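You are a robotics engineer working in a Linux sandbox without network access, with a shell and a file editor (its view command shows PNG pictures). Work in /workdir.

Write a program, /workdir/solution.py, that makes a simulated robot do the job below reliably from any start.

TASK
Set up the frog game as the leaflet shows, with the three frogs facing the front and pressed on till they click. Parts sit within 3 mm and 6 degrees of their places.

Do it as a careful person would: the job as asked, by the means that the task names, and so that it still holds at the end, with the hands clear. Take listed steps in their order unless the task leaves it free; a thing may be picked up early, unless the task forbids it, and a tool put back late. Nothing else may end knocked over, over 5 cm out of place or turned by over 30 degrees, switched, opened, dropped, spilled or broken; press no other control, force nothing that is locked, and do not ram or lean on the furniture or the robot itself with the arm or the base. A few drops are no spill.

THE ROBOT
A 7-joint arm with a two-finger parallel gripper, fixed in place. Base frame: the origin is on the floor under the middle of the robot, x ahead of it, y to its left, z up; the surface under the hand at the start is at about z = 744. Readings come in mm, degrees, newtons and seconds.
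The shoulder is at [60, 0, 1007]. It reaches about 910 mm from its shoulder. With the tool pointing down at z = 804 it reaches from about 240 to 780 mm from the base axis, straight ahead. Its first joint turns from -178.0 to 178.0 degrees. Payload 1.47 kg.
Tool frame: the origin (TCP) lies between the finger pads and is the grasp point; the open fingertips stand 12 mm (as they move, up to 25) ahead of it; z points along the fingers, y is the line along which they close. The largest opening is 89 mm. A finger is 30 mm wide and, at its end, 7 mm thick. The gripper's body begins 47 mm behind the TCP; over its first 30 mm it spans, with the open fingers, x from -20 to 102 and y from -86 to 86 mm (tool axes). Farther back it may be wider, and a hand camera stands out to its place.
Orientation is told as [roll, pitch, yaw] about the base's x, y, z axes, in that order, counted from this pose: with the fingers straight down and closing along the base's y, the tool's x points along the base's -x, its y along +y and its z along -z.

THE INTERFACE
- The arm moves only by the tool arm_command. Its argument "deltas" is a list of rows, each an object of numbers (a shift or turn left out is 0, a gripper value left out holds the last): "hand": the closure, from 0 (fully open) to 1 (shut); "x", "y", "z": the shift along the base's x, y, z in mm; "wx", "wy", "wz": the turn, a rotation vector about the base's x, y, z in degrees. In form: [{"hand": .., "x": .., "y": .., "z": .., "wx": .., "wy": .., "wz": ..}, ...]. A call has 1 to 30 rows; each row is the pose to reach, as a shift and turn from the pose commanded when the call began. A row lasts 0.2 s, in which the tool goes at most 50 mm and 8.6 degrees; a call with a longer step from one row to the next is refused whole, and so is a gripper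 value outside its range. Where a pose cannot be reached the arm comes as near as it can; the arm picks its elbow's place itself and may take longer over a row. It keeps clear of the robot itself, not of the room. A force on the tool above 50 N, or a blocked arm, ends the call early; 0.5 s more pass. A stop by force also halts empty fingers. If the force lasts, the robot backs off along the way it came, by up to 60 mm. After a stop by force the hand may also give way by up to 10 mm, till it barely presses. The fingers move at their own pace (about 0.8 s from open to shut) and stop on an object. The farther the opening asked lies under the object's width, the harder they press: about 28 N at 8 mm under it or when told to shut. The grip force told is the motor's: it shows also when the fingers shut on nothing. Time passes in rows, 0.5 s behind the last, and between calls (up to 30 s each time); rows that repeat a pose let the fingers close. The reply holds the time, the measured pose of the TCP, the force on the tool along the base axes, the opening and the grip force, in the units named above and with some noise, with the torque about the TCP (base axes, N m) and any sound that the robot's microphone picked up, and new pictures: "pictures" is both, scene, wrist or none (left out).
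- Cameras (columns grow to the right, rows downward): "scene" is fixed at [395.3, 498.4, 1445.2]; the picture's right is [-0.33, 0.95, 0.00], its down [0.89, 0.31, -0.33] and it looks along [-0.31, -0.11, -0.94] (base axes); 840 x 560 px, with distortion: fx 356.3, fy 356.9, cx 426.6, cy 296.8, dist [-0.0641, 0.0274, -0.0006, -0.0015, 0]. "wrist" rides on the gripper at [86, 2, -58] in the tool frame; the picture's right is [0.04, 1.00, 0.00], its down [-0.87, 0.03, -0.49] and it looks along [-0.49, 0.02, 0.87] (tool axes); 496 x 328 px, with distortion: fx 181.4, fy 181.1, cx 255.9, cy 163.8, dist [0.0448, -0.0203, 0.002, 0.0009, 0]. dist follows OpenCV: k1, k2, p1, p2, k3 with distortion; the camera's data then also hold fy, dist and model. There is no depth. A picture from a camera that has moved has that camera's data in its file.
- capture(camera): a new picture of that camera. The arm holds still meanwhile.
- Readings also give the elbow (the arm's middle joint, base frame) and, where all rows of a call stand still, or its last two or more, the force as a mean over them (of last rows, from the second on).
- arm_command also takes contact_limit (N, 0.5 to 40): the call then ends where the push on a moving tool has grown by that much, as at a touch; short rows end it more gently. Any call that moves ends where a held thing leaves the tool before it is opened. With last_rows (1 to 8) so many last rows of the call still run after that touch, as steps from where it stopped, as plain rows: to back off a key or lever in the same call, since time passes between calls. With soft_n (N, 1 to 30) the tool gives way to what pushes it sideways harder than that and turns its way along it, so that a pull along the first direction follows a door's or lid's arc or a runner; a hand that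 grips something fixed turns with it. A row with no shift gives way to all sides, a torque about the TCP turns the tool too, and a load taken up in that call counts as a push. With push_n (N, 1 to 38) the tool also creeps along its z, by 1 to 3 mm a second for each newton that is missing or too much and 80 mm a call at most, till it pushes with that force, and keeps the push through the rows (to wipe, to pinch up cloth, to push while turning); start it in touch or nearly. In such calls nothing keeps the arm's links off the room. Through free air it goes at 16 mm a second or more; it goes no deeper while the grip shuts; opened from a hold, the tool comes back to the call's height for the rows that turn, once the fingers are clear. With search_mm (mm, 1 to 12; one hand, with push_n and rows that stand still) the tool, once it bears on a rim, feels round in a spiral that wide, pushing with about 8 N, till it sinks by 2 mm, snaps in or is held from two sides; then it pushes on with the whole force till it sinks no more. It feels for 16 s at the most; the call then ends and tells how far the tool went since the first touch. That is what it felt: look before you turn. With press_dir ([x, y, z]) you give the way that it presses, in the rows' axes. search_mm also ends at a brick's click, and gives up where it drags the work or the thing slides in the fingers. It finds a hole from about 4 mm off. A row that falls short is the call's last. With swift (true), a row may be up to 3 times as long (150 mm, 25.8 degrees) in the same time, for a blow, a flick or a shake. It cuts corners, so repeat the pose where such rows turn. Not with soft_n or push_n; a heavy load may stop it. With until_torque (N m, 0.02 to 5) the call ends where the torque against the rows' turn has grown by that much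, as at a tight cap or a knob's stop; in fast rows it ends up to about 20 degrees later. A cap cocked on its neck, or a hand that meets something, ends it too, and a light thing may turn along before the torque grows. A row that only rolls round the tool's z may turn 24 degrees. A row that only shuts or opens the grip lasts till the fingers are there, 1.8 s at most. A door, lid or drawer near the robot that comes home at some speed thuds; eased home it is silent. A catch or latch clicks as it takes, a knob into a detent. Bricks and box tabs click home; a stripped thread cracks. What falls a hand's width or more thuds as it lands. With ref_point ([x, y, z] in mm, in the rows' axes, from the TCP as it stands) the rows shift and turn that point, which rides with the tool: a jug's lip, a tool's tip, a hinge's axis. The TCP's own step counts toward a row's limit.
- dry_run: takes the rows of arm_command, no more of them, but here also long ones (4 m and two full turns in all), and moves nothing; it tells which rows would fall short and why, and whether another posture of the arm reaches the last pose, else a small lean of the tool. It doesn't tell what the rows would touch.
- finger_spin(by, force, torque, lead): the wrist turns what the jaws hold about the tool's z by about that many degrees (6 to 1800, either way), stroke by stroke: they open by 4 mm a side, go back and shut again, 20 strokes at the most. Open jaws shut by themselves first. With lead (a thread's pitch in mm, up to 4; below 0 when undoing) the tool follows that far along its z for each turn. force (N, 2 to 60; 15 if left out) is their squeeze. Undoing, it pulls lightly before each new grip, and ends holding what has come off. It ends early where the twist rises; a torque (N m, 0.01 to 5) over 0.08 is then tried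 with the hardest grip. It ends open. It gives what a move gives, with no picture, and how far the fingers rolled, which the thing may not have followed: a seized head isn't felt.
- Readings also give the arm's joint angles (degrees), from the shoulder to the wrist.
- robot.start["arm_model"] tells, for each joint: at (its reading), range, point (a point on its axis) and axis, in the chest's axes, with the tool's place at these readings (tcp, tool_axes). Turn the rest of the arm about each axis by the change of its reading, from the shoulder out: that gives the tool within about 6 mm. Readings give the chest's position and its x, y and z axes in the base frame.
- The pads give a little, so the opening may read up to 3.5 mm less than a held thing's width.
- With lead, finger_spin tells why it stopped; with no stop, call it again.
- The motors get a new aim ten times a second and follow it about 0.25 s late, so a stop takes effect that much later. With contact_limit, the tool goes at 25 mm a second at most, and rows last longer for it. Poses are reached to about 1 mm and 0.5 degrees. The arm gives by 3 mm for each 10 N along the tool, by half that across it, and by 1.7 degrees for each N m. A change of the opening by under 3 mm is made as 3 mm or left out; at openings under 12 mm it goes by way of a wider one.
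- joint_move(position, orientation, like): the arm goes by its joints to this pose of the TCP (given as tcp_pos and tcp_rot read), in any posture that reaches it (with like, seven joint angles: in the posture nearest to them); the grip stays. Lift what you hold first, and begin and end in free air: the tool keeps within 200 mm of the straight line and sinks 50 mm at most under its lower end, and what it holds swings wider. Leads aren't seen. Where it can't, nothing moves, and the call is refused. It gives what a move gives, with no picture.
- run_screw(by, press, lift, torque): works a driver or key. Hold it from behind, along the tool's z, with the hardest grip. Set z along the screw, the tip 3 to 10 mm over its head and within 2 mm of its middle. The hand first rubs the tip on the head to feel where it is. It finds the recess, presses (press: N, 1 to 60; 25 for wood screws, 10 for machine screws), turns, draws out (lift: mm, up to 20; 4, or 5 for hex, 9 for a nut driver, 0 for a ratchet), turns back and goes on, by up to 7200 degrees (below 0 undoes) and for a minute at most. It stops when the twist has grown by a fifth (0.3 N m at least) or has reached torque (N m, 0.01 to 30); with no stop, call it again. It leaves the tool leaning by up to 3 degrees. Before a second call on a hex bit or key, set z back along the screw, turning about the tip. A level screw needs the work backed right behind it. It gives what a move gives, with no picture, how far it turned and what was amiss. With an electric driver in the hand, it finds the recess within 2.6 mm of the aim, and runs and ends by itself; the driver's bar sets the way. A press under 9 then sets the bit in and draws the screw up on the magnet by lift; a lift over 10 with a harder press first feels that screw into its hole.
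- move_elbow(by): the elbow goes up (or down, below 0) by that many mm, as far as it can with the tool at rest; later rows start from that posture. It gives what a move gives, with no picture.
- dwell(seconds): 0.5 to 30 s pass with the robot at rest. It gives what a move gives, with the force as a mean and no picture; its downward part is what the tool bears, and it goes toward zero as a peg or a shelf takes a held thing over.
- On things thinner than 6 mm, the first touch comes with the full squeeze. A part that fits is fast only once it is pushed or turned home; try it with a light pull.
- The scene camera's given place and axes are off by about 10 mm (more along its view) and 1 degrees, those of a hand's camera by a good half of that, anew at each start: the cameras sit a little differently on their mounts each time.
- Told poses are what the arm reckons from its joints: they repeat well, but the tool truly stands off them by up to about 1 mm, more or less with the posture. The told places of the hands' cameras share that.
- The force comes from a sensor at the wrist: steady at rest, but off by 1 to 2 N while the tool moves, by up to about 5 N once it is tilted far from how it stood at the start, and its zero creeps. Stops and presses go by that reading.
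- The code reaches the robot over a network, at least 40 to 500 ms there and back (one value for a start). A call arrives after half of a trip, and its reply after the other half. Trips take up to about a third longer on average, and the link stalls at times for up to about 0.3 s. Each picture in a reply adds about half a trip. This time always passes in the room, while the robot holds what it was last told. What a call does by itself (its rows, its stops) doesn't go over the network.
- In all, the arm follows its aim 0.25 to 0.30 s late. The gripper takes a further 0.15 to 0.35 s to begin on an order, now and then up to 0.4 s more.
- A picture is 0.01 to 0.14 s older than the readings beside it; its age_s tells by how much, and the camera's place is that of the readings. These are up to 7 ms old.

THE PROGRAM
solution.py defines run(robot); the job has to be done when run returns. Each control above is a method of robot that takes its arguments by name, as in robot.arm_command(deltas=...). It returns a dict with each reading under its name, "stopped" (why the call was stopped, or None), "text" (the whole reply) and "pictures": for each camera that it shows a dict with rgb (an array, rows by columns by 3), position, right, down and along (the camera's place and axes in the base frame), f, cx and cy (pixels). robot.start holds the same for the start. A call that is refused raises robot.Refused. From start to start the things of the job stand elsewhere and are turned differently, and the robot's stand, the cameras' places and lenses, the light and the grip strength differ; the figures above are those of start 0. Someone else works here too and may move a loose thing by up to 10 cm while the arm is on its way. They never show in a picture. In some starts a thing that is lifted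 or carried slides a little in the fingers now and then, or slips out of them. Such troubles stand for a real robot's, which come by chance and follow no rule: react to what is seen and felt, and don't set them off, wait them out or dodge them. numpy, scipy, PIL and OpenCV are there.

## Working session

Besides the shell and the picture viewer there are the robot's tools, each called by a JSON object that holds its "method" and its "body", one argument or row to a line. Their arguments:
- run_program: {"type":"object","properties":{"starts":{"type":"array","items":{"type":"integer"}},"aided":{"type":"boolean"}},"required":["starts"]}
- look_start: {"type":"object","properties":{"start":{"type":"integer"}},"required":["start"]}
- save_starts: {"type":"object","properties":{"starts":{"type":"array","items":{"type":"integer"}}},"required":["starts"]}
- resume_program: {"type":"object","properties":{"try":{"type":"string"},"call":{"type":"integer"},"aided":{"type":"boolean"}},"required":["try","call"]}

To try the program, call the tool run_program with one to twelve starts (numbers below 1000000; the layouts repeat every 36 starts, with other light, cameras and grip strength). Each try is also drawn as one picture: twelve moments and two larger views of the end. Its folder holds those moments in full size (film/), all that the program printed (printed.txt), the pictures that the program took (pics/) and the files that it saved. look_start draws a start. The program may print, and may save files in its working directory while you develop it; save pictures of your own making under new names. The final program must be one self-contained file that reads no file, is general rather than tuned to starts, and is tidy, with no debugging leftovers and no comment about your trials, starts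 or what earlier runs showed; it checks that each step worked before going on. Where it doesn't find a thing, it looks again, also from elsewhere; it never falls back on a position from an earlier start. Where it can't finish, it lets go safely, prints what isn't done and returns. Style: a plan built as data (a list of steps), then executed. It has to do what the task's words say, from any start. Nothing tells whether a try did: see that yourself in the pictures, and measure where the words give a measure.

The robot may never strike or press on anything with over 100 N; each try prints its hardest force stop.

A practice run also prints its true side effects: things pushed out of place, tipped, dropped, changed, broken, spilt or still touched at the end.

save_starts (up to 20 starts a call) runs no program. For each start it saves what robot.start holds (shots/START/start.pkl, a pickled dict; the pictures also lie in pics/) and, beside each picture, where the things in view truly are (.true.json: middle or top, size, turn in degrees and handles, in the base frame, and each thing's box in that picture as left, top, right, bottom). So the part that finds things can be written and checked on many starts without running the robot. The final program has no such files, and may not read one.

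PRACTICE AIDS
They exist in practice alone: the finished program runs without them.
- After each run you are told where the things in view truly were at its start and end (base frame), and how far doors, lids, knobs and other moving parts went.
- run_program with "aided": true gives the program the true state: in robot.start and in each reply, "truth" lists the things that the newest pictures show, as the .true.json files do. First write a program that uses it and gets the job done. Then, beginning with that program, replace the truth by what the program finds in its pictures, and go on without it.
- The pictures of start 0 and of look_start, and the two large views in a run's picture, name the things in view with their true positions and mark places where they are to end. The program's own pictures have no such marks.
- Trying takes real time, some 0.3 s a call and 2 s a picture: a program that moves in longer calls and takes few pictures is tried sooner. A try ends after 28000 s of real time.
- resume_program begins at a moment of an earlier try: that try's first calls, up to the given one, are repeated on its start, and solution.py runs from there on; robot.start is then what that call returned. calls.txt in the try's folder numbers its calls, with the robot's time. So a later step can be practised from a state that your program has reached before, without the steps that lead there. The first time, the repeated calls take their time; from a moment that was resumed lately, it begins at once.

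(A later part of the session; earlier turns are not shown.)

View /workdir/v/a.png

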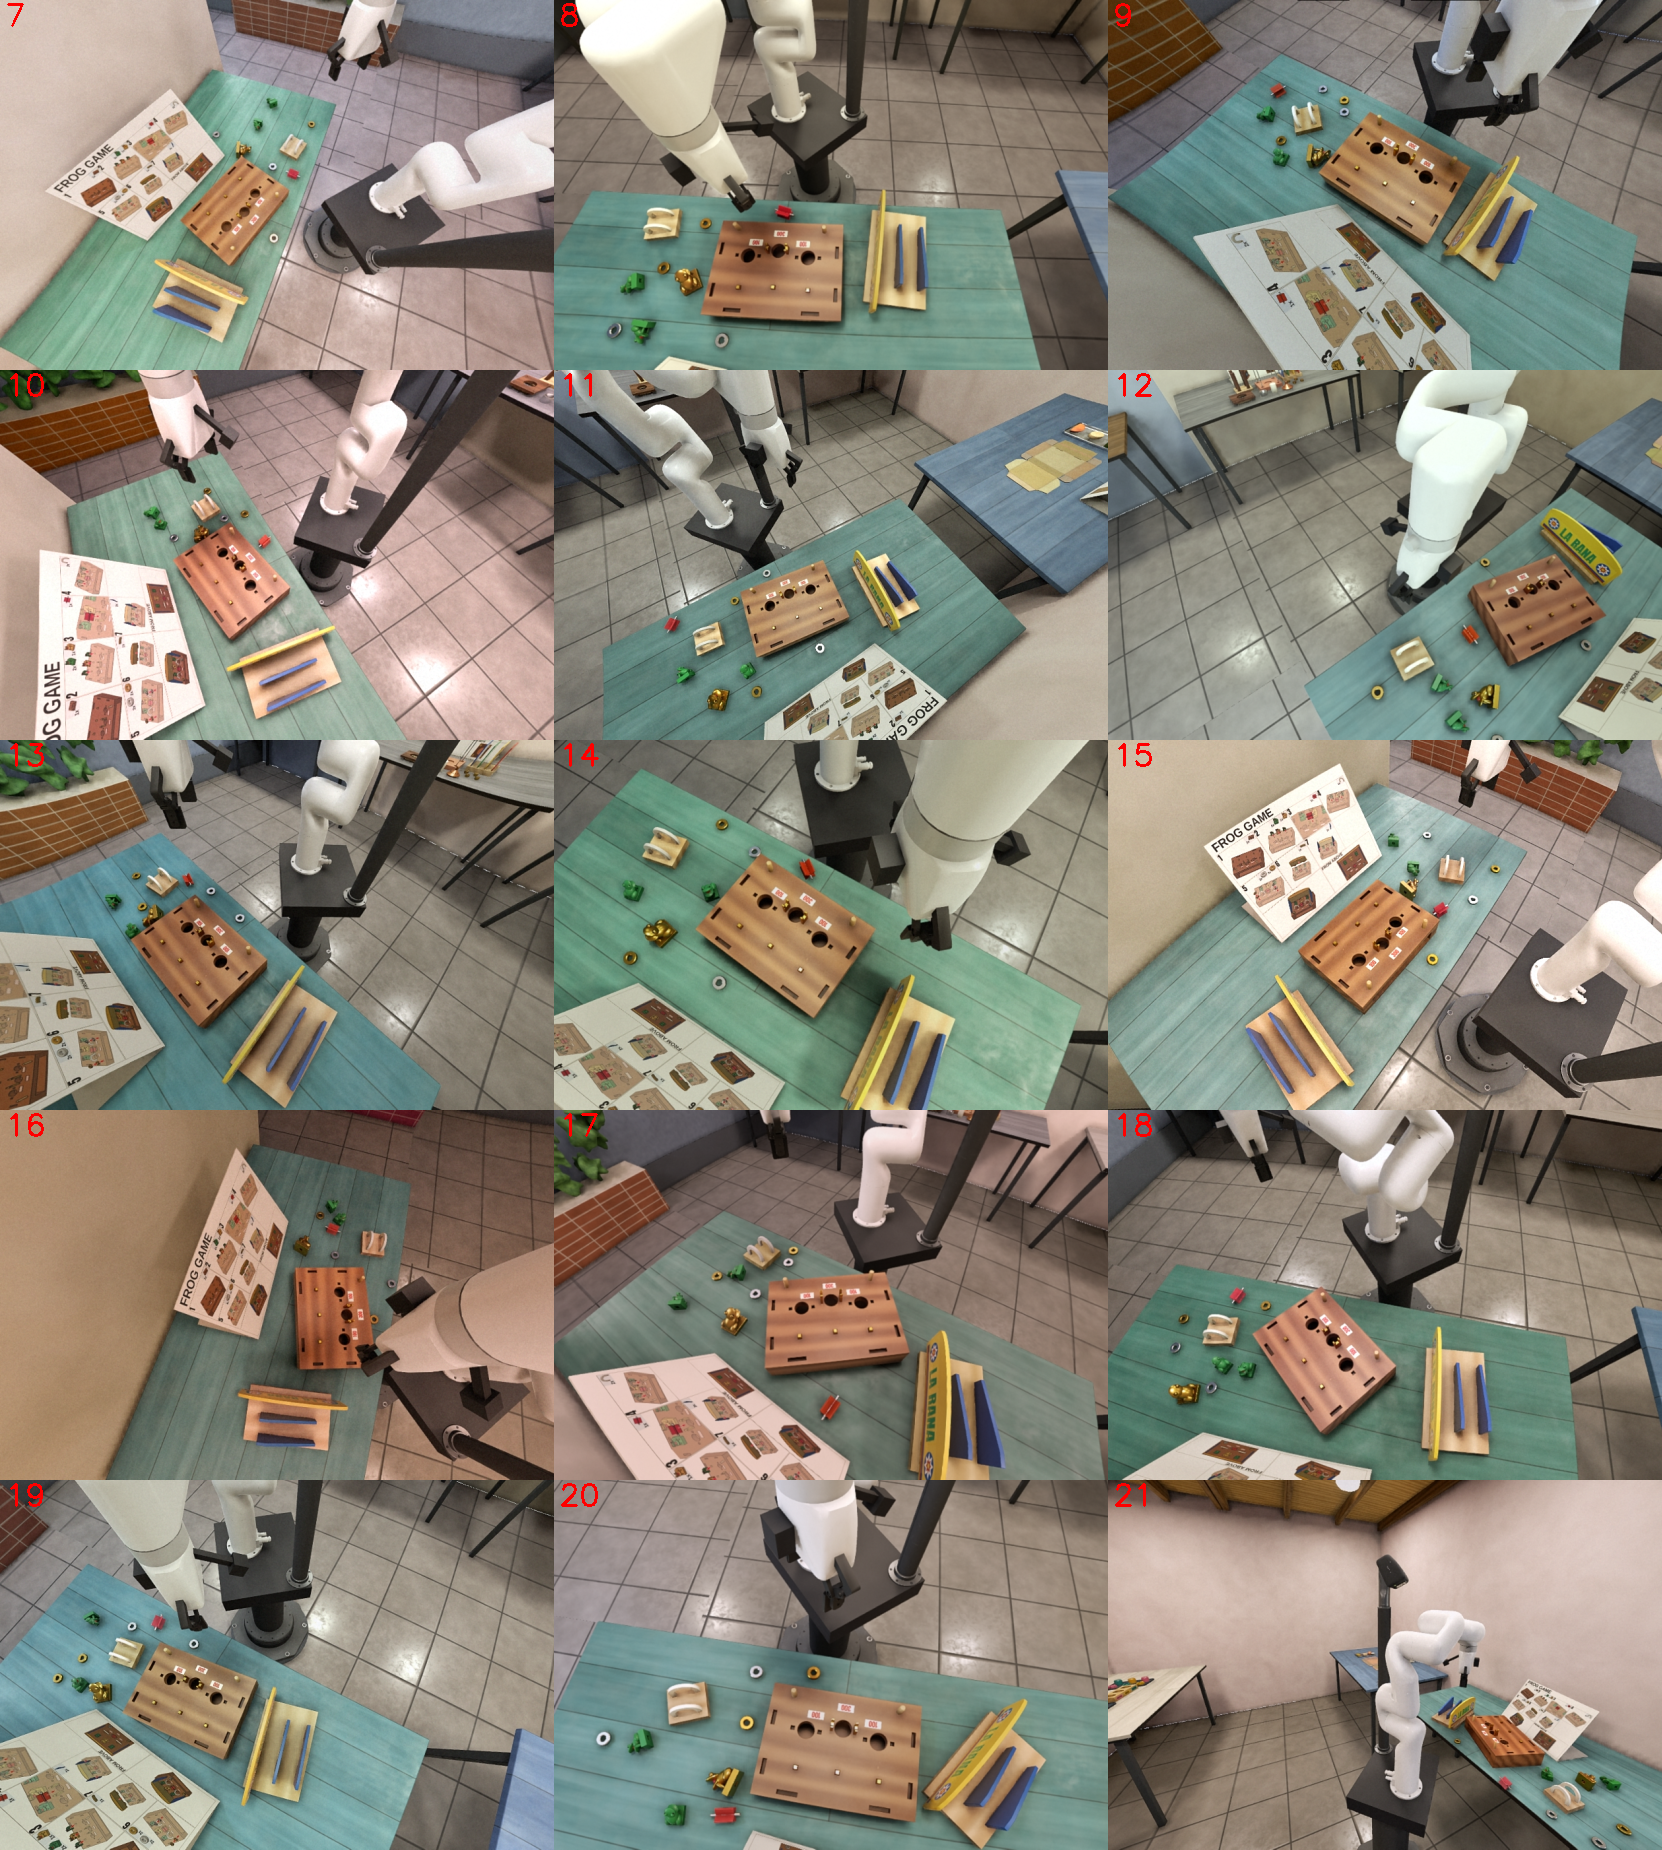

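View /workdir/v/b.png

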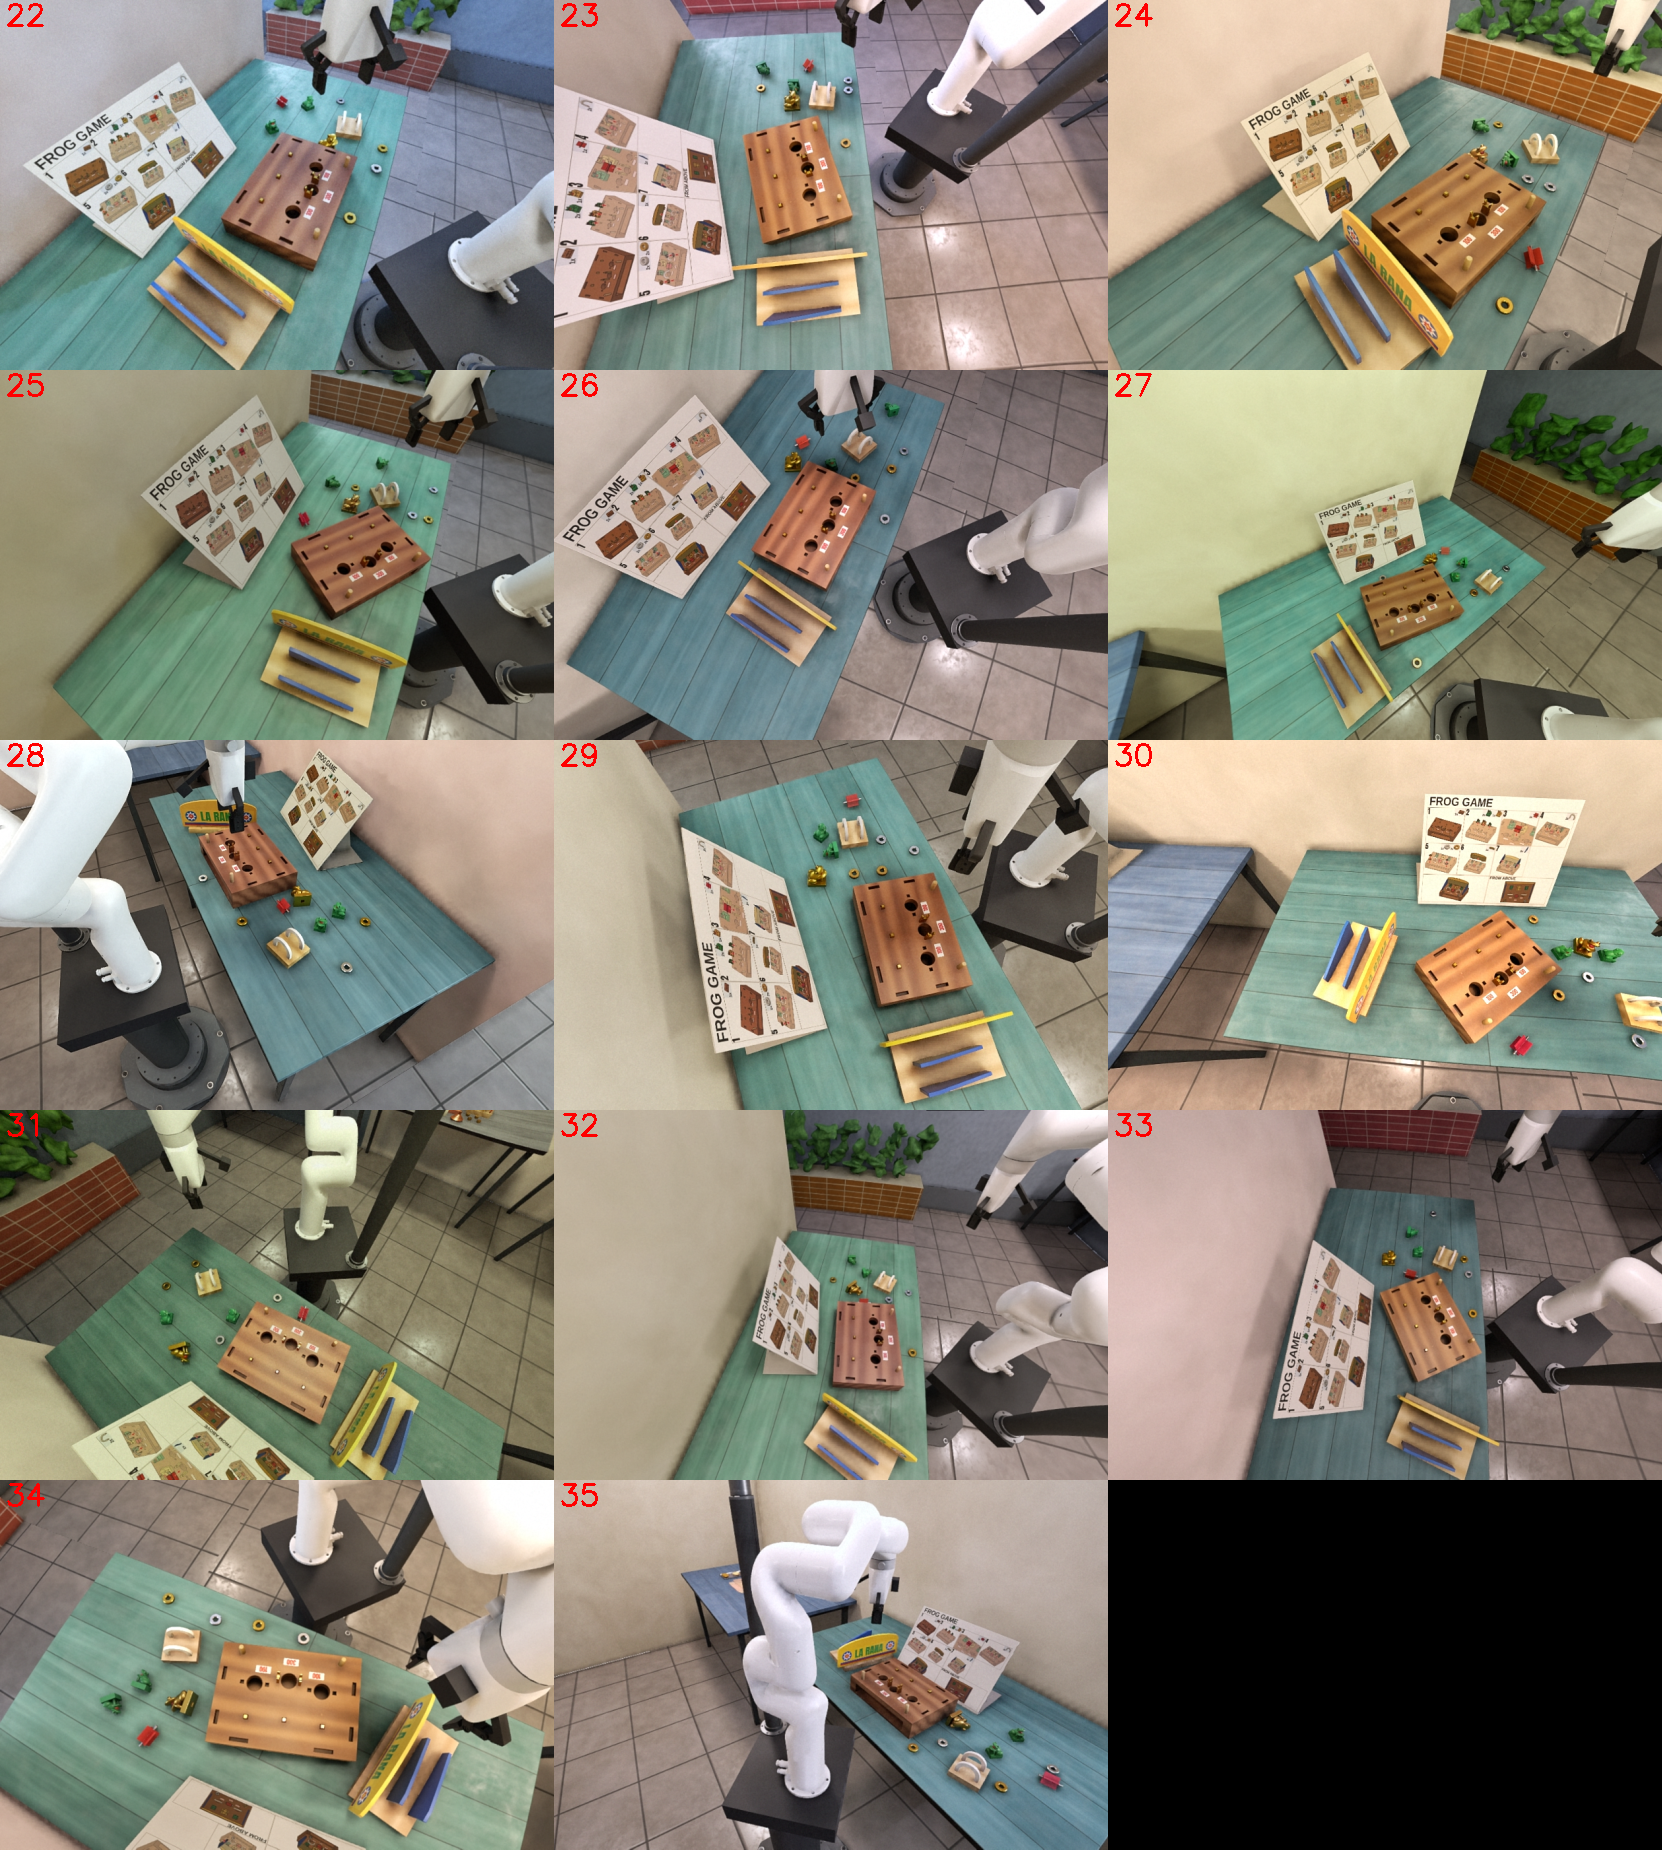

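```bash
cd /workdir; cat > tr.py <<'E'
import json, numpy as np
def truth(s):
    out=[]
    for c in ('scene','wrist'):
        for x in json.load(open(f'/workdir/shots/{s}/pics/000_{c}.true.json'))['things']:
            if not any(o['name']==x['name'] and o['centre']==x['centre'] for o in out): out.append(x)
    return out
E
python3 - <<'E'
from tr import *
import collections
for s in range(36):
    T=truth(s)
    def f(n):
        return ' | '.join('%4d %4d r%d y%4d t%d'%(x['centre'][0],x['centre'][1],np.hypot(x['centre'][0]-60,x['centre'][1]),x['yaw'],x['tilt']) for x in T if n in x['name'])
    sz=[x['size'][0] for x in T if 'back board' in x['name']]
    z=[x['foot_top_z'][0] for x in T if 'ring' in x['name']][:1]
    print(s,len(T),sz,z,'B',f('game base'),'Y',f('back board'),'L',f('leaflet'))
for s in range(36):
    T=truth(s)
    print(s,' | '.join('%s %4d %4d r%d y%4d t%2d h%d'%(x['name'][0],x['centre'][0],x['centre'][1],np.hypot(x['centre'][0]-60,x['centre'][1]),x['yaw'],x['tilt'],x['foot_top_z'][1]-x['foot_top_z'][0]) for x in T if x['name'].endswith('frog')), 'rings r',[int(np.hypot(x['centre'][0]-60,x['centre'][1])) for x in T if 'ring' in x['name'] or 'wheel' in x['name']], {x['tilt'] for x in T if 'ring' in x['name'] or 'wheel' in x['name']})
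print(collections.Counter(x['name'] for s in range(36) for x in truth(s)))
print([x for x in truth(5) if x['name']=='leaflet'])
E
```

```text
0 15 [294.0] [744.0] B  229  504 r531 y -47 t0 Y   42  652 r652 y-144 t0 L 
1 14 [278.0] [749.0] B  Y  139  611 r616 y-135 t0 L 
2 14 [279.0] [734.0] B  Y  130  623 r626 y-133 t0 L 
3 14 [290.0] [747.0] B  Y  202  576 r593 y-140 t0 L 
4 15 [287.0] [737.0] B  235  473 r504 y -48 t0 Y   45  592 r592 y-147 t0 L 
5 16 [287.0] [731.0] B  439  406 r555 y -51 t0 Y  219  572 r593 y-166 t0 L  632  659 r872 y -46 t0
6 14 [281.0] [731.0] B  Y  196  553 r569 y-135 t0 L 
7 14 [297.0] [734.0] B  Y  118  710 r712 y-140 t0 L 
8 15 [298.0] [735.0] B  428  447 r578 y -45 t0 Y  215  582 r602 y-141 t0 L 
9 16 [297.0] [740.0] B  343  436 r519 y -43 t0 Y  147  559 r565 y-138 t0 L  455  727 r827 y -53 t0
10 15 [299.0] [749.0] B  294  468 r523 y -27 t0 Y   59  613 r613 y-138 t0 L 
11 14 [286.0] [735.0] B  301  493 r548 y -46 t0 Y  157  727 r733 y-136 t0 L 
12 15 [296.0] [734.0] B  474 -147 r439 y-112 t0 Y  469  140 r432 y 164 t0 L 
13 15 [290.0] [750.0] B  406  415 r540 y -44 t0 Y  217  589 r609 y-126 t0 L 
14 15 [291.0] [738.0] B  265  441 r486 y -46 t0 Y  125  703 r705 y-128 t0 L 
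15 15 [288.0] [738.0] B  491  256 r501 y -87 t0 Y  421  514 r628 y 172 t0 L 
16 15 [289.0] [749.0] B  410  276 r445 y -32 t0 Y  285  515 r562 y-130 t0 L 
17 15 [297.0] [739.0] B  323  400 r478 y -10 t0 Y  184  648 r659 y-121 t0 L 
18 13 [291.0] [743.0] B  Y  231  566 r591 y-126 t0 L 
19 16 [282.0] [731.0] B  271  515 r556 y -31 t0 Y  103  663 r664 y-115 t0 L 
20 15 [284.0] [732.0] B  300  459 r517 y -41 t0 Y   80  611 r611 y-169 t0 L 
21 15 [299.0] [739.0] B  433  415 r557 y -66 t0 Y  248  573 r603 y-116 t0 L 
22 15 [291.0] [742.0] B  390  312 r454 y -49 t0 Y  267  514 r554 y-147 t0 L 
23 15 [291.0] [747.0] B  269  546 r584 y -35 t0 Y  107  700 r701 y-137 t0 L 
24 14 [299.0] [750.0] B  Y  572  436 r672 y 169 t0 L 
25 15 [282.0] [741.0] B  298  381 r449 y -80 t0 Y  114  540 r542 y-130 t0 L 
26 15 [287.0] [733.0] B  329  429 r506 y -50 t0 Y  167  570 r579 y-146 t0 L 
27 14 [299.0] [738.0] B  Y  165  596 r605 y-134 t0 L 
28 14 [296.0] [731.0] B  463  296 r500 y -85 t0 Y  442  552 r671 y 157 t0 L 
29 14 [283.0] [745.0] B  349  354 r456 y -58 t0 Y  214  542 r563 y-147 t0 L 
30 15 [284.0] [741.0] B  346  513 r587 y  -4 t0 Y  115  687 r689 y-145 t0 L 
31 14 [297.0] [734.0] B  Y    2  683 r685 y-132 t0 L 
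32 14 [289.0] [748.0] B  Y  199  533 r550 y-164 t0 L 
33 14 [286.0] [739.0] B  Y   44  570 r570 y-149 t0 L 
34 16 [299.0] [742.0] B  329  383 r468 y -33 t0 Y  177  587 r598 y-152 t0 L  527  659 r807 y -47 t0
35 16 [294.0] [737.0] B  304  398 r466 y -45 t0 Y  163  629 r637 y-143 t0 L  483  564 r705 y -41 t0
0 l  433  384 r535 y -85 t92 h49 | s  506  306 r540 y -90 t 0 h47 | s  574  206 r553 y-142 t90 h33 rings r [407, 362, 316, 458, 751] {0}
1 l  578  366 r634 y 143 t 0 h58 | s  557  302 r581 y 124 t 0 h45 | s  604  236 r592 y -29 t90 h32 rings r [336, 330, 384, 600, 693] {0}
2 l  492  339 r549 y -54 t 0 h58 | s  643  287 r649 y -47 t 0 h45 | s  603  -13 r543 y  12 t90 h32 rings r [604, 468, 510, 430, 438] {0}
3 l  667  409 r731 y -68 t 0 h61 | s  728  269 r720 y-129 t90 h34 | s  597  124 r551 y  37 t90 h34 rings r [397, 427, 434, 510, 611] {0}
4 l  409  358 r499 y 155 t92 h48 | s  486  289 r514 y -67 t 0 h47 | s  659  327 r682 y -37 t 0 h47 rings r [393, 583, 364, 536, 513] {0}
5 l  631  226 r614 y-113 t92 h48 | s  674  171 r637 y -60 t 0 h46 | s  747   87 r692 y-157 t90 h33 rings r [695, 490, 392, 849, 387] {0}
6 l  685  326 r704 y -53 t 0 h59 | s  705  462 r793 y 102 t90 h32 | s  582  380 r645 y  23 t 0 h45 rings r [461, 832, 667, 586, 450] {0}
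7 l  504  394 r593 y-111 t99 h57 | s  598  287 r609 y 130 t90 h35 | s  694  162 r654 y   1 t90 h35 rings r [368, 458, 438, 751, 457] {0}
8 l  621  306 r639 y -12 t 0 h62 | s  766  334 r781 y  40 t90 h34 | s  741  211 r712 y -22 t90 h34 rings r [412, 486, 641, 809, 745] {0}
9 l  544  338 r590 y-179 t99 h57 | s  664  318 r682 y -25 t 0 h48 | s  721  149 r677 y  -9 t90 h35 rings r [623, 419, 658, 472, 440] {0}
10 l  484  353 r551 y -61 t 0 h62 | s  661  370 r705 y -75 t 0 h48 | s  729  339 r749 y  11 t90 h34 rings r [350, 376, 541, 459, 657] {0}
11 l  638  393 r698 y -74 t 0 h59 | s  537  436 r646 y -28 t 0 h46 | s  620  251 r613 y-120 t90 h33 rings r [469, 405, 713, 369, 704] {0}
12 l  511 -447 r634 y-149 t92 h50 | s  510 -539 r702 y  -7 t90 h34 | s  426 -502 r621 y  16 t90 h34 rings r [480, 686, 245, 604, 736] {0}
13 l  584  285 r596 y  31 t99 h56 | s  636  332 r664 y -39 t 0 h47 | s  749  218 r722 y  95 t90 h33 rings r [457, 625, 659, 368, 388] {0}
14 l  554  379 r622 y 128 t 0 h61 | s  432  298 r476 y-170 t 0 h47 | s  621  257 r617 y -24 t 0 h47 rings r [312, 345, 711, 326, 635] {0}
15 l  534   32 r475 y -98 t92 h48 | s  580  -32 r520 y 129 t90 h33 | s  726  -99 r673 y -52 t90 h33 rings r [362, 331, 404, 319, 632] {0}
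16 l  672  192 r641 y -60 t99 h56 | s  688   15 r628 y -74 t 0 h46 | s  749   -3 r689 y -97 t90 h33 rings r [611, 686, 305, 535, 327] {0}
17 l  576  326 r610 y -41 t 0 h62 | s  564  159 r528 y -18 t90 h34 | s  733  214 r706 y-101 t90 h34 rings r [672, 584, 331, 515, 371] {0}
18 l  788  267 r775 y  70 t 0 h60 | s  622  280 r627 y 147 t 0 h47 | s  680  234 r662 y  34 t 0 h47 rings r [529, 472, 708, 751, 720] {0}
19 l  552  449 r666 y   2 t 0 h58 | s  628  411 r701 y -44 t 0 h45 | s  595  202 r571 y 113 t90 h32 rings r [400, 656, 752, 472, 399] {0}
20 l  526  383 r603 y -55 t92 h47 | s  639  393 r699 y -31 t 0 h46 | s  651  225 r632 y  -7 t90 h33 rings r [664, 340, 481, 367, 681] {0}
21 l  750  258 r736 y  30 t92 h49 | s  604  246 r597 y-101 t 0 h48 | s  827  283 r817 y 114 t90 h35 rings r [395, 714, 395, 611, 508] {0}
22 l  515  143 r476 y -11 t 0 h60 | s  668  263 r662 y -87 t 0 h47 | s  735   96 r681 y  11 t 0 h47 rings r [748, 307, 393, 660, 335] {0}
23 l  465  347 r533 y -48 t 0 h60 | s  503  296 r532 y 128 t90 h33 | s  649  296 r659 y 159 t90 h33 rings r [508, 653, 399, 344, 350] {0}
24 l  647  -28 r587 y -92 t 0 h62 | s  578  -78 r523 y  63 t90 h34 | s  715 -182 r679 y 151 t90 h34 rings r [376, 451, 675, 445, 390] {0}
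25 l  498  297 r529 y -35 t 0 h59 | s  616  308 r635 y-159 t90 h32 | s  666   69 r609 y-107 t90 h32 rings r [635, 571, 316, 358, 424] {0}
26 l  557  418 r649 y -22 t 0 h60 | s  508  308 r543 y -97 t 0 h47 | s  649   22 r589 y  -2 t90 h33 rings r [671, 456, 389, 417, 319] {0}
27 l  612  384 r672 y -23 t 0 h63 | s  537  276 r551 y -76 t 0 h49 | s  618  245 r609 y  91 t90 h35 rings r [697, 437, 460, 725, 564] {0}
28 l  576   94 r524 y  76 t92 h50 | s  661   -6 r601 y-127 t 0 h48 | s  585  -32 r525 y -36 t 0 h48 rings r [457, 664, 320, 383, 554] {0}
29 l  634  264 r631 y -68 t 0 h59 | s  633  171 r597 y  33 t90 h33 | s  683  119 r634 y -19 t 0 h46 rings r [582, 526, 446, 453, 351] {0}
30 l  658  382 r709 y -59 t 0 h59 | s  585  415 r669 y -19 t 0 h46 | s  696  322 r712 y  44 t 0 h46 rings r [405, 537, 776, 499, 616] {0}
31 l  525  493 r677 y 113 t99 h58 | s  369  374 r485 y -25 t 0 h49 | s  598  366 r650 y   1 t 0 h49 rings r [386, 488, 613, 348, 570] {0}
32 l  600  191 r572 y-168 t99 h56 | s  645   70 r589 y-123 t90 h33 | s  747   73 r690 y 142 t90 h33 rings r [514, 691, 295, 430, 388] {0}
33 l  583  388 r651 y -36 t 0 h60 | s  545  273 r556 y -37 t 0 h46 | s  633  231 r617 y-133 t90 h33 rings r [551, 382, 313, 340, 619] {0}
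34 l  555  273 r565 y -42 t92 h50 | s  620  183 r589 y-133 t90 h35 | s  711  211 r684 y  87 t90 h35 rings r [672, 431, 295, 353, 295] {0}
35 l  498  294 r527 y -38 t99 h57 | s  588  195 r562 y -75 t 0 h47 | s  678  281 r678 y   8 t 0 h47 rings r [668, 334, 527, 432, 706] {0}
Counter({'white arch': 72, 'gold throwing ring': 72, 'silver throwing ring': 72, 'small green frog': 72, 'blue side board': 71, 'yellow back board': 36, 'red paddle wheel': 36, 'large gold frog': 36, 'frog game base': 25, 'arch holder': 25, 'slotted board holder': 9, 'leaflet': 4})
[{'name': 'leaflet', 'centre': [632.0, 659.0, 862.0], 'size': [416.0, 191.0, 263.0], 'yaw': -46.0, 'tilt': 0, 'foot_top_z': [731.0, 994.0], 'box': [171, 40, 440, 290]}]
```

```bash
cd /workdir; python3 - <<'E'
import pickle
for s in (1,2,12,15,24,32,33):
    d=pickle.load(open(f'shots/{s}/start.pkl','rb'))
    print(s,d['tcp_pos'],d['joint angles'],d['arm_model']['range'][6],d['chest position'],d['pictures']['wrist']['dist'],d['pictures']['wrist']['cx'],d['pictures']['wrist']['cy'])
E
cat > x_lib.py <<'E'
import numpy as np, cv2, pickle, os, sys, time
from scipy.spatial.transform import Rotation as Rot
R0=np.diag([-1.,1,-1])
def Rof(rpy): return Rot.from_euler('xyz',rpy,degrees=True).as_matrix()@R0
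def rpy(R): return Rot.from_matrix(R@R0).as_euler('xyz',degrees=True)
def Rz(a): return Rot.from_euler('z',a,degrees=True).as_matrix()
def Rv(v): return Rot.from_rotvec(v,degrees=True).as_matrix()
def unit(v): v=np.array(v,float); return v/np.linalg.norm(v)
class X:
    def __init__(s,robot):
        s.r=robot; s.last=robot.start; s.sync(); s.log=[]
        w=robot.start['pictures'].get('wrist') or robot.capture(camera='wrist')['pictures']['wrist']
        s.cp=s.R.T@(w['position']-s.p); s.cR=s.R.T@np.array([w['right'],w['down'],w['along']]).T
    def sync(s): s.p=np.array(s.last['tcp_pos'],float); s.R=Rof(s.last['tcp_rot'])
    def move(s,p=None,R=None,hand=None,step=45,ast=8,hold=0,**kw):
        p=s.p if p is None else np.array(p,float); R=s.R if R is None else R
        while True:
            d=p-s.p; w=Rot.from_matrix(R@s.R.T).as_rotvec(degrees=True)
            n=max(1,int(np.ceil(max(np.linalg.norm(d)/step,np.linalg.norm(w)/ast))))
            m=min(n,30-hold)
            rows=[dict(zip(('x','y','z','wx','wy','wz'),map(float,np.r_[d,w]*min(i,m)/n))) for i in range(1,m+1+hold)]
            if hand is not None:
                for r in rows: r['hand']=hand
            s.last=s.r.arm_command(deltas=rows,**kw)
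            if s.last['stopped']:
                print('STOP',s.last['stopped']); s.sync(); return s.last
            s.p=s.p+d*m/n; s.R=Rv(w*m/n)@s.R
            if m==n: break
        e=np.array(s.last['tcp_pos'])-s.p
        if np.linalg.norm(e)>3: print('OFF',e,s.last['text'])
        return s.last
    def jm(s,p,R,like=None):
        kw={} if like is None else dict(like=like)
        s.last=s.r.joint_move(position=list(map(float,p)),orientation=list(map(float,rpy(R))),**kw); s.p=np.array(p,float); s.R=R
        return s.last
    def cap(s,tag='',cam='wrist'):
        r=s.r.capture(camera=cam); s.last=r; r=dict(r); r['tag']=tag; s.log.append(r); return r
    def save(s): pickle.dump(s.log,open('log.pkl','wb'))
    def view(s,target,R,dist):
        return np.array(target,float)-R@s.cR[:,2]*dist-R@s.cp
E
cat > x1.py <<'E'
def run(robot):
    x=X(robot)
    print(os.getcwd(),os.listdir('.'),os.cpu_count(),sys.version)
    print(robot.start['truth'])
    t=time.time()
    r=x.move([250,450,1080],Rz(20)@R0); print(r['text'],time.time()-t)
    r=x.cap('a'); print(r['text'],r.keys(),time.time()-t)
    L=[t for t in r['truth'] if t['name']=='leaflet']; print(L)
    print(robot.dry_run(deltas=[dict(wz=30),dict(wz=60),dict(wz=90)]))
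    print(robot.dry_run(deltas=[dict(x=200),dict(x=400,z=-250),dict(x=600,z=-250)]))
    r=x.move([250,450,1080],Rz(40)@Rv([0,-25,0])@R0); print(r['text'])
    r=x.cap('a')
    L=[t for t in r['truth'] if t['name']=='leaflet']; print(L)
    c=np.array(L[0]['centre']); a=L[0]['yaw']+90
    R=Rz(a)@Rv([0,-25,0])@R0
    ex=Rz(a-90)@[1,0,0]; up=Rz(a)@unit([191,0,263])
    for v in (60,-30):
      for u in (-140,-45,45,140):
        p=x.view(c+ex*u+up*v,R,150)
        r=x.move(p,R); print(r['joint angles'],r['tcp_pos'],p)
        x.cap('leaf')
    x.move(x.p+[0,0,80])
    x.cap('s','scene')
    x.save()
E
cat x_lib.py x1.py > solution.py
```

```text
1 [410.6, 21.7, 1092.3] [78.5, -46.6, -47.5, 117.6, -32.7, 96.7, -142.6] [-175.0, 175.0] [-0.0, 0.1, 1007.0] [ 0.0683 -0.0256 -0.0021  0.0012  0.    ] 245.8 159.2
2 [377.2, 106.8, 1091.9] [60.4, -33.3, -29.8, 121.9, -15.9, 88.0, -144.7] [-175.0, 175.0] [-0.1, 0.1, 1007.0] [ 0.0389 -0.0283 -0.0011  0.0006  0.    ] 240.6 159.1
12 [261.6, -442.7, 1017.3] [-64.1, 1.7, -1.4, 106.7, 0.0, 71.6, 114.5] [-175.0, 175.0] [0.2, -0.0, 1006.7] [ 0.0777 -0.0113 -0.0013 -0.001   0.    ] 252.0 160.2
15 [453.3, -52.6, 1088.1] [76.3, -43.0, -56.7, 110.9, -35.0, 95.0, -155.3] [-175.0, 175.0] [-0.0, -0.0, 1007.1] [ 0.093  -0.0251 -0.0008 -0.0005  0.    ] 252.0 158.0
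24 [464.1, -208.9, 1047.3] [-29.6, -4.8, 2.1, 109.0, 0.2, 75.7, 152.4] [-175.0, 175.0] [-0.0, 0.0, 1007.0] [ 0.1    -0.0252 -0.0008  0.0008  0.    ] 254.7 162.4
32 [376.4, -108.1, 1116.4] [-84.0, -41.8, 41.1, 116.0, 26.1, 97.4, 132.4] [-175.0, 175.0] [-0.1, 0.2, 1006.9] [ 0.0927 -0.0114 -0.0011  0.0002  0.    ] 239.2 163.2
33 [498.1, 4.6, 1035.8] [88.1, -35.3, -68.7, 112.2, -33.0, 83.5, -152.1] [-175.0, 175.0] [-0.0, -0.1, 1007.1] [ 0.0498 -0.0229 -0.0006 -0.0013  0.    ] 240.3 161.3
```

{"method": "run_program", "body": {
  "starts": [0],
  "aided": true
}}

```text
start 0: the program ran to its end; ended at 20 s after 24 calls; force stops 0; side effects: none; picture: runs/004_start0/film.png
truly, at the start (base frame, mm): yellow back board middle [42.0, 652.0, 813.0], turned -144.0 degrees; blue side board middle [10.0, 698.0, 793.0], turned 36.0 degrees; blue side board middle [-24.0, 744.0, 793.0], turned 36.0 degrees; red paddle wheel middle [449.0, 122.0, 757.0], turned -60.0 degrees; white arch middle [383.0, 251.0, 780.0], turned 139.0 degrees; white arch middle [414.0, 286.0, 780.0], turned 139.0 degrees; gold throwing ring middle [276.0, 291.0, 748.0], turned -178.0 degrees; gold throwing ring middle [311.0, 192.0, 748.0], turned -132.0 degrees; silver throwing ring middle [489.0, 163.0, 748.0], turned -66.0 degrees; silver throwing ring middle [630.0, 490.0, 748.0], turned -150.0 degrees; large gold frog middle [433.0, 384.0, 766.0], turned -85.0 degrees; small green frog middle [506.0, 306.0, 767.0], turned -90.0 degrees; small green frog middle [574.0, 206.0, 761.0], turned -142.0 degrees; frog game base middle [229.0, 504.0, 796.0], turned -47.0 degrees; slotted board holder middle [8.0, 697.0, 753.0], turned -54.0 degrees
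truly, at the end (base frame, mm): yellow back board middle [42.0, 652.0, 813.0], turned -144.0 degrees; blue side board middle [10.0, 698.0, 793.0], turned 36.0 degrees; blue side board middle [-24.0, 744.0, 793.0], turned 36.0 degrees; gold throwing ring middle [276.0, 291.0, 748.0], turned -178.0 degrees; silver throwing ring middle [630.0, 490.0, 748.0], turned -150.0 degrees; large gold frog middle [433.0, 384.0, 766.0], turned -85.0 degrees; leaflet middle [439.0, 642.0, 870.0], turned -45.0 degrees; frog game base middle [229.0, 504.0, 796.0], turned -47.0 degrees
.1, -1.9, 73.6, -14.9, 43.9, -143.3]
elbow: [126.0, 223.0, 1193.1]
joints allow a turn about the tool's z of: [350.0, -40.0]
chest position: [0.0, -0.0, 1007.0]
chest axes: [[1.0, 0.0, 0.0], [0.0, 1.0, 0.0], [0.0, 0.0, 1.0]]
[74.0, 41.1, -1.9, 73.6, -14.9, 43.9, -143.3] [311.4, 694.9, 922.3] [316.1007113  712.49027891 917.32799564]
OFF [ -6.97585551 -16.91513469   4.77200436] t: 15.8
tcp_pos: [376.3, 628.4, 922.1]
tcp_rot: [0.0, -25.1, 45.2]
force: [-0.3, 0.7, -1.3]
ft_torque: [-0.01, -0.05, -0.01]
finger_gap: 89.0
gripper_force: 0.0
joint angles: [65.2, 32.5, -0.3, 88.3, -13.8, 36.3, -150.7]
elbow: [145.2, 183.0, 1226.1]
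joints allow a turn about the tool's z of: [360.0, -30.0]
chest position: [-0.1, -0.0, 1007.0]
chest axes: [[1.0, 0.0, 0.0001], [0.0, 1.0, 0.0], [-0.0001, 0.0, 1.0]]
[65.2, 32.5, -0.3, 88.3, -13.8, 36.3, -150.7] [376.3, 628.4, 922.1] [383.27585551 645.31513469 917.32799564]
OFF [ -6.51546582 -16.97552439   4.97200436] t: 17.0
tcp_pos: [440.4, 564.7, 922.3]
tcp_rot: [0.2, -25.1, 44.9]
force: [-0.2, 0.8, -1.9]
ft_torque: [0.01, -0.05, -0.01]
finger_gap: 89.0
gripper_force: 0.1
joint angles: [57.2, 27.6, -0.3, 96.4, -9.0, 31.7, -161.3]
elbow: [159.2, 153.2, 1241.9]
joints allow a turn about the tool's z of: [360.0, -30.0]
chest position: [-0.1, 0.1, 1007.0]
chest axes: [[1.0, 0.0, 0.0001], [0.0, 1.0, -0.0001], [-0.0001, 0.0001, 1.0]]
[57.2, 27.6, -0.3, 96.4, -9.0, 31.7, -161.3] [440.4, 564.7, 922.3] [446.91546582 581.67552439 917.32799564]
OFF [ -6.99061003 -16.60038017   4.77200436] t: 18.3
tcp_pos: [507.1, 497.9, 922.1]
tcp_rot: [0.1, -25.0, 44.9]
force: [-0.6, 0.4, -2.1]
ft_torque: [0.08, -0.12, -0.01]
finger_gap: 89.0
gripper_force: 0.1
joint angles: [46.1, 25.2, 2.5, 100.3, -4.6, 29.6, -173.4]
elbow: [177.8, 126.1, 1250.0]
joints allow a turn about the tool's z of: [360.0, -30.0]
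chest position: [-0.1, 0.1, 1007.0]
chest axes: [[1.0, 0.0, 0.0001], [0.0, 1.0, -0.0001], [-0.0001, 0.0001, 1.0]]
[46.1, 25.2, 2.5, 100.3, -4.6, 29.6, -173.4] [507.1, 497.9, 922.1] [514.09061003 514.50038017 917.32799564]
OFF [ -6.19061003 -17.30038017   4.17200436] t: 20.3
tcp_pos: [507.9, 497.2, 1001.5]
tcp_rot: [0.0, -25.1, 44.7]
force: [0.6, 0.3, -1.3]
ft_torque: [0.04, 0.05, 0.04]
finger_gap: 89.0
gripper_force: 0.1
joint angles: [45.0, 20.6, 4.0, 93.7, -4.5, 40.8, -173.6]
elbow: [165.2, 110.1, 1263.0]
joints allow a turn about the tool's z of: [360.0, 0.0]
chest position: [0.0, -0.0, 1007.0]
chest axes: [[1.0, 0.0, 0.0], [0.0, 1.0, 0.0], [0.0, 0.0, 1.0]]
```

```bash
cd /workdir; ls runs/004_start0 runs/004_start0/pics; head -70 runs/004_start0/printed.txt | cut -c1-600; cat runs/004_start0/calls.txt | cut -c1-200 | head
```

```text
runs/004_start0:
calls.txt
film
film.png
log.pkl
pics
printed.txt
solution.py

runs/004_start0/pics:
000_scene.json
000_scene.png
000_wrist.json
000_wrist.png
002_wrist.json
002_wrist.png
006_wrist.json
006_wrist.png
009_wrist.json
009_wrist.png
011_wrist.json
011_wrist.png
013_wrist.json
013_wrist.png
016_wrist.json
016_wrist.png
018_wrist.json
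018_wrist.png
020_wrist.json
020_wrist.png
023_wrist.json
023_wrist.png
025_wrist.json
025_wrist.png
027_scene.json
027_scene.png
/workdir/runs/004_start0 ['.link', 'solution.py', 'printed.txt', 'pics'] 2 3.13.15 (main, Aug  5 2026, 12:25:43) [GCC 15.3.0]
[{'name': 'yellow back board', 'centre': [42.0, 652.0, 813.0], 'size': [294.0, 8.0, 126.0], 'yaw': -144.0, 'tilt': 0, 'foot_top_z': [749.0, 876.0]}, {'name': 'blue side board', 'centre': [10.0, 698.0, 793.0], 'size': [161.0, 8.0, 87.0], 'yaw': 36.0, 'tilt': 0, 'foot_top_z': [749.0, 837.0]}, {'name': 'blue side board', 'centre': [-24.0, 744.0, 793.0], 'size': [161.0, 8.0, 87.0], 'yaw': 36.0, 'tilt': 0, 'foot_top_z': [749.0, 837.0]}, {'name': 'red paddle wheel', 'centre': [449.0, 122.0, 757.0], 'size': [61.0, 28.0, 28.0], 'yaw': -60.0, 'tilt': 0, 'foot_top_z': [744.0, 771.0]}, {'name': 'white ar
t: 1.8
tcp_pos: [250.4, 450.0, 1079.8]
tcp_rot: [0.0, 0.1, 20.1]
force: [0.4, -0.4, -0.2]
ft_torque: [0.05, 0.07, 0.0]
finger_gap: 89.0
gripper_force: 0.0
joint angles: [81.7, 2.1, -15.1, 96.1, 0.7, 82.0, -133.6]
elbow: [82.1, 59.2, 1297.9]
joints allow a turn about the tool's z of: [300.0, -40.0]
chest position: [0.0, -0.0, 1007.0]
chest axes: [[1.0, 0.0, 0.0], [0.0, 1.0, 0.0], [0.0, 0.0, 1.0]] 1.2091195583343506
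taken dict_keys(['stopped', 'text', 'taken', 'truth', 'pictures', 'tag']) 1.7665350437164307
[{'name': 'leaflet', 'centre': [439.0, 642.0, 870.0], 'size': [400.0, 183.0, 253.0], 'yaw': -45.0, 'tilt': 0, 'foot_top_z': [744.0, 996.0]}]
{'stopped': None, 'text': 'every row is in reach', 'every row is in reach': '', 'truth': [{'name': 'yellow back board', 'centre': [42.0, 652.0, 813.0], 'size': [294.0, 8.0, 126.0], 'yaw': -144.0, 'tilt': 0, 'foot_top_z': [749.0, 876.0]}, {'name': 'blue side board', 'centre': [10.0, 698.0, 793.0], 'size': [161.0, 8.0, 87.0], 'yaw': 36.0, 'tilt': 0, 'foot_top_z': [749.0, 837.0]}, {'name': 'blue side board', 'centre': [-24.0, 744.0, 793.0], 'size': [161.0, 8.0, 87.0], 'yaw': 36.0, 'tilt': 0, 'foot_top_z': [749.0, 837.0]}, {'name': 'red paddle wheel', 'centre': [449.0, 122.0, 757.0], 'size': [61.0
{'stopped': None, 'text': 'would fall short: row 2, 3 (row 2: the arm is stretched; short by 47.0 mm and 0.0 degrees; no clear posture reaches the last pose from here)', 'would fall short': 'row 2, 3 (row 2: the arm is stretched; short by 47.0 mm and 0.0 degrees; no clear posture reaches the last pose from here)', 'truth': [{'name': 'yellow back board', 'centre': [42.0, 652.0, 813.0], 'size': [294.0, 8.0, 126.0], 'yaw': -144.0, 'tilt': 0, 'foot_top_z': [749.0, 876.0]}, {'name': 'blue side board', 'centre': [10.0, 698.0, 793.0], 'size': [161.0, 8.0, 87.0], 'yaw': 36.0, 'tilt': 0, 'foot_top_z': 
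t: 3.6
tcp_pos: [249.2, 449.9, 1080.2]
tcp_rot: [0.1, -25.1, 40.2]
force: [0.7, 0.3, -1.9]
ft_torque: [0.05, 0.04, 0.05]
finger_gap: 89.0
gripper_force: 0.0
joint angles: [87.1, -15.1, -13.3, 121.2, -21.0, 53.8, -137.0]
elbow: [71.0, -26.9, 1303.0]
joints allow a turn about the tool's z of: [320.0, -40.0]
chest position: [0.0, -0.0, 1007.0]
chest axes: [[1.0, 0.0, 0.0], [0.0, 1.0, 0.0], [0.0, 0.0, 1.0]]
[{'name': 'leaflet', 'centre': [439.0, 642.0, 870.0], 'size': [400.0, 183.0, 253.0], 'yaw': -45.0, 'tilt': 0, 'foot_top_z': [744.0, 996.0]}]
OFF [ -6.59679543 -17.28636304   4.44985263] t: 6.3
tcp_pos: [346.9, 732.6, 994.6]
tcp_rot: [-0.2, -25.0, 45.0]
force: [0.4, 0.2, -1.6]
ft_torque: [0.05, 0.0, 0.04]
finger_gap: 89.0
gripper_force: 0.1
joint angles: [73.6, 64.9, -9.9, 20.5, -2.0, 72.3, -153.6]
elbow: [150.1, 272.9, 1084.0]
out of reach, approached as far as the arm can: row 8 (row 8: the arm is stretched; short by 19.0 mm and 0.0 degrees)
joints allow a turn about the tool's z of: [330.0, -20.0]
chest position: [0.0, -0.0, 1007.0]
chest axes: [[1.0, 0.0, 0.0], [0.0, 1.0, 0.0], [0.0, 0.0, 1.0]]
[73.6, 64.9, -9.9, 20.5, -2.0, 72.3, -153.6] [346.9, 732.6, 994.6] [353.49679543 749.88636304 990.15014737]
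OFF [ -6.17193964 -17.61121882   4.54985263] t: 7.9
tcp_pos: [414.5, 665.1, 994.7]
tcp_rot: [-0.1, -25.1, 45.0]
force: [0.5, 0.0, -1.4]
ft_torque: [0.06, 0.02, 0.04]
finger_gap: 89.0
gripper_force: 0.1
joint angles: [69.3, 41.8, -9.0, 61.7, -2.5, 53.0, -160.1]
elbow: [151.1, 215.9, 1190.9]
joints allow a turn about the tool's z of: [360.0, -20.0]
chest position: [0.0, -0.0, 1007.0]
chest axes: [[1.0, -0.0001, 0.0], [0.0001, 1.0, 0.0], [0.0, 0.0, 1.0]]
[69.3, 41.8, -9.0, 61.7, -2.5, 53.0, -160.1] [414.5, 665.1, 994.7] [420.67193964 682.71121882 990.15014737]
OFF [ -5.71154995 -17.17160852   4.34985263] t: 9.3
tcp_pos: [478.6, 601.9, 994.5]
tcp_rot: [-0.1, -25.1, 45.0]
force: [0.5, 0.0, -1.5]
ft_torque: [0.08, 0.01, 0.05]
finger_gap: 89.0
gripper_force: 0.1
joint angles: [61.5, 35.3, -7.4, 72.5, -0.8, 47.8, -168.2]
elbow: [166.9, 183.2, 1215.9]
joints allow a turn about the tool's z of: [360.0, -10.0]
chest position: [0.0, -0.0, 1007.0]
chest axes: [[1.0, -0.0001, 0.0], [0.0001, 1.0, 0.0], [0.0, 0.0, 1.0]]
1 1.8 s arm_command
2 1.9 s capture
3 2.0 s dry_run
4 2.1 s dry_run
5 3.6 s arm_command
6 3.7 s capture
7 6.3 s arm_command
8 6.4 s capture
9 7.9 s arm_command
10 8.0 s capture
```

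```bash
cd /workdir; cat > mont.py <<'E'
import cv2, numpy as np, sys
def mont(ims,cols,fx=1,out='v/a.png',labels=None):
    ims=[cv2.imread(i) if isinstance(i,str) else i for i in ims]
    ims=[cv2.resize(i,None,fx=fx,fy=fx,interpolation=cv2.INTER_CUBIC if fx>1 else cv2.INTER_AREA) for i in ims]
    h=max(i.shape[0] for i in ims); w=max(i.shape[1] for i in ims)
    rows=(len(ims)+cols-1)//cols
    M=np.zeros((rows*h,cols*w,3),np.uint8)
    for k,i in enumerate(ims):
        if i.ndim==2: i=cv2.cvtColor(i,cv2.COLOR_GRAY2BGR)
        i=np.ascontiguousarray(i)
        if labels: cv2.putText(i,str(labels[k]),(3,14),0,.5,(255,0,255),1)
        M[k//cols*h:k//cols*h+i.shape[0],k%cols*w:k%cols*w+i.shape[1]]=i
    cv2.imwrite('/workdir/'+out,M)
if __name__=='__main__':
    mont(sys.argv[3:],int(sys.argv[1]),float(sys.argv[2]),labels=[a.split('/')[-1][:3] for a in sys.argv[3:]])
E
python3 mont.py 2 1.8 runs/004_start0/pics/0{09,11,13,16,18,20}_wrist.png
```

```text
(no output)
```

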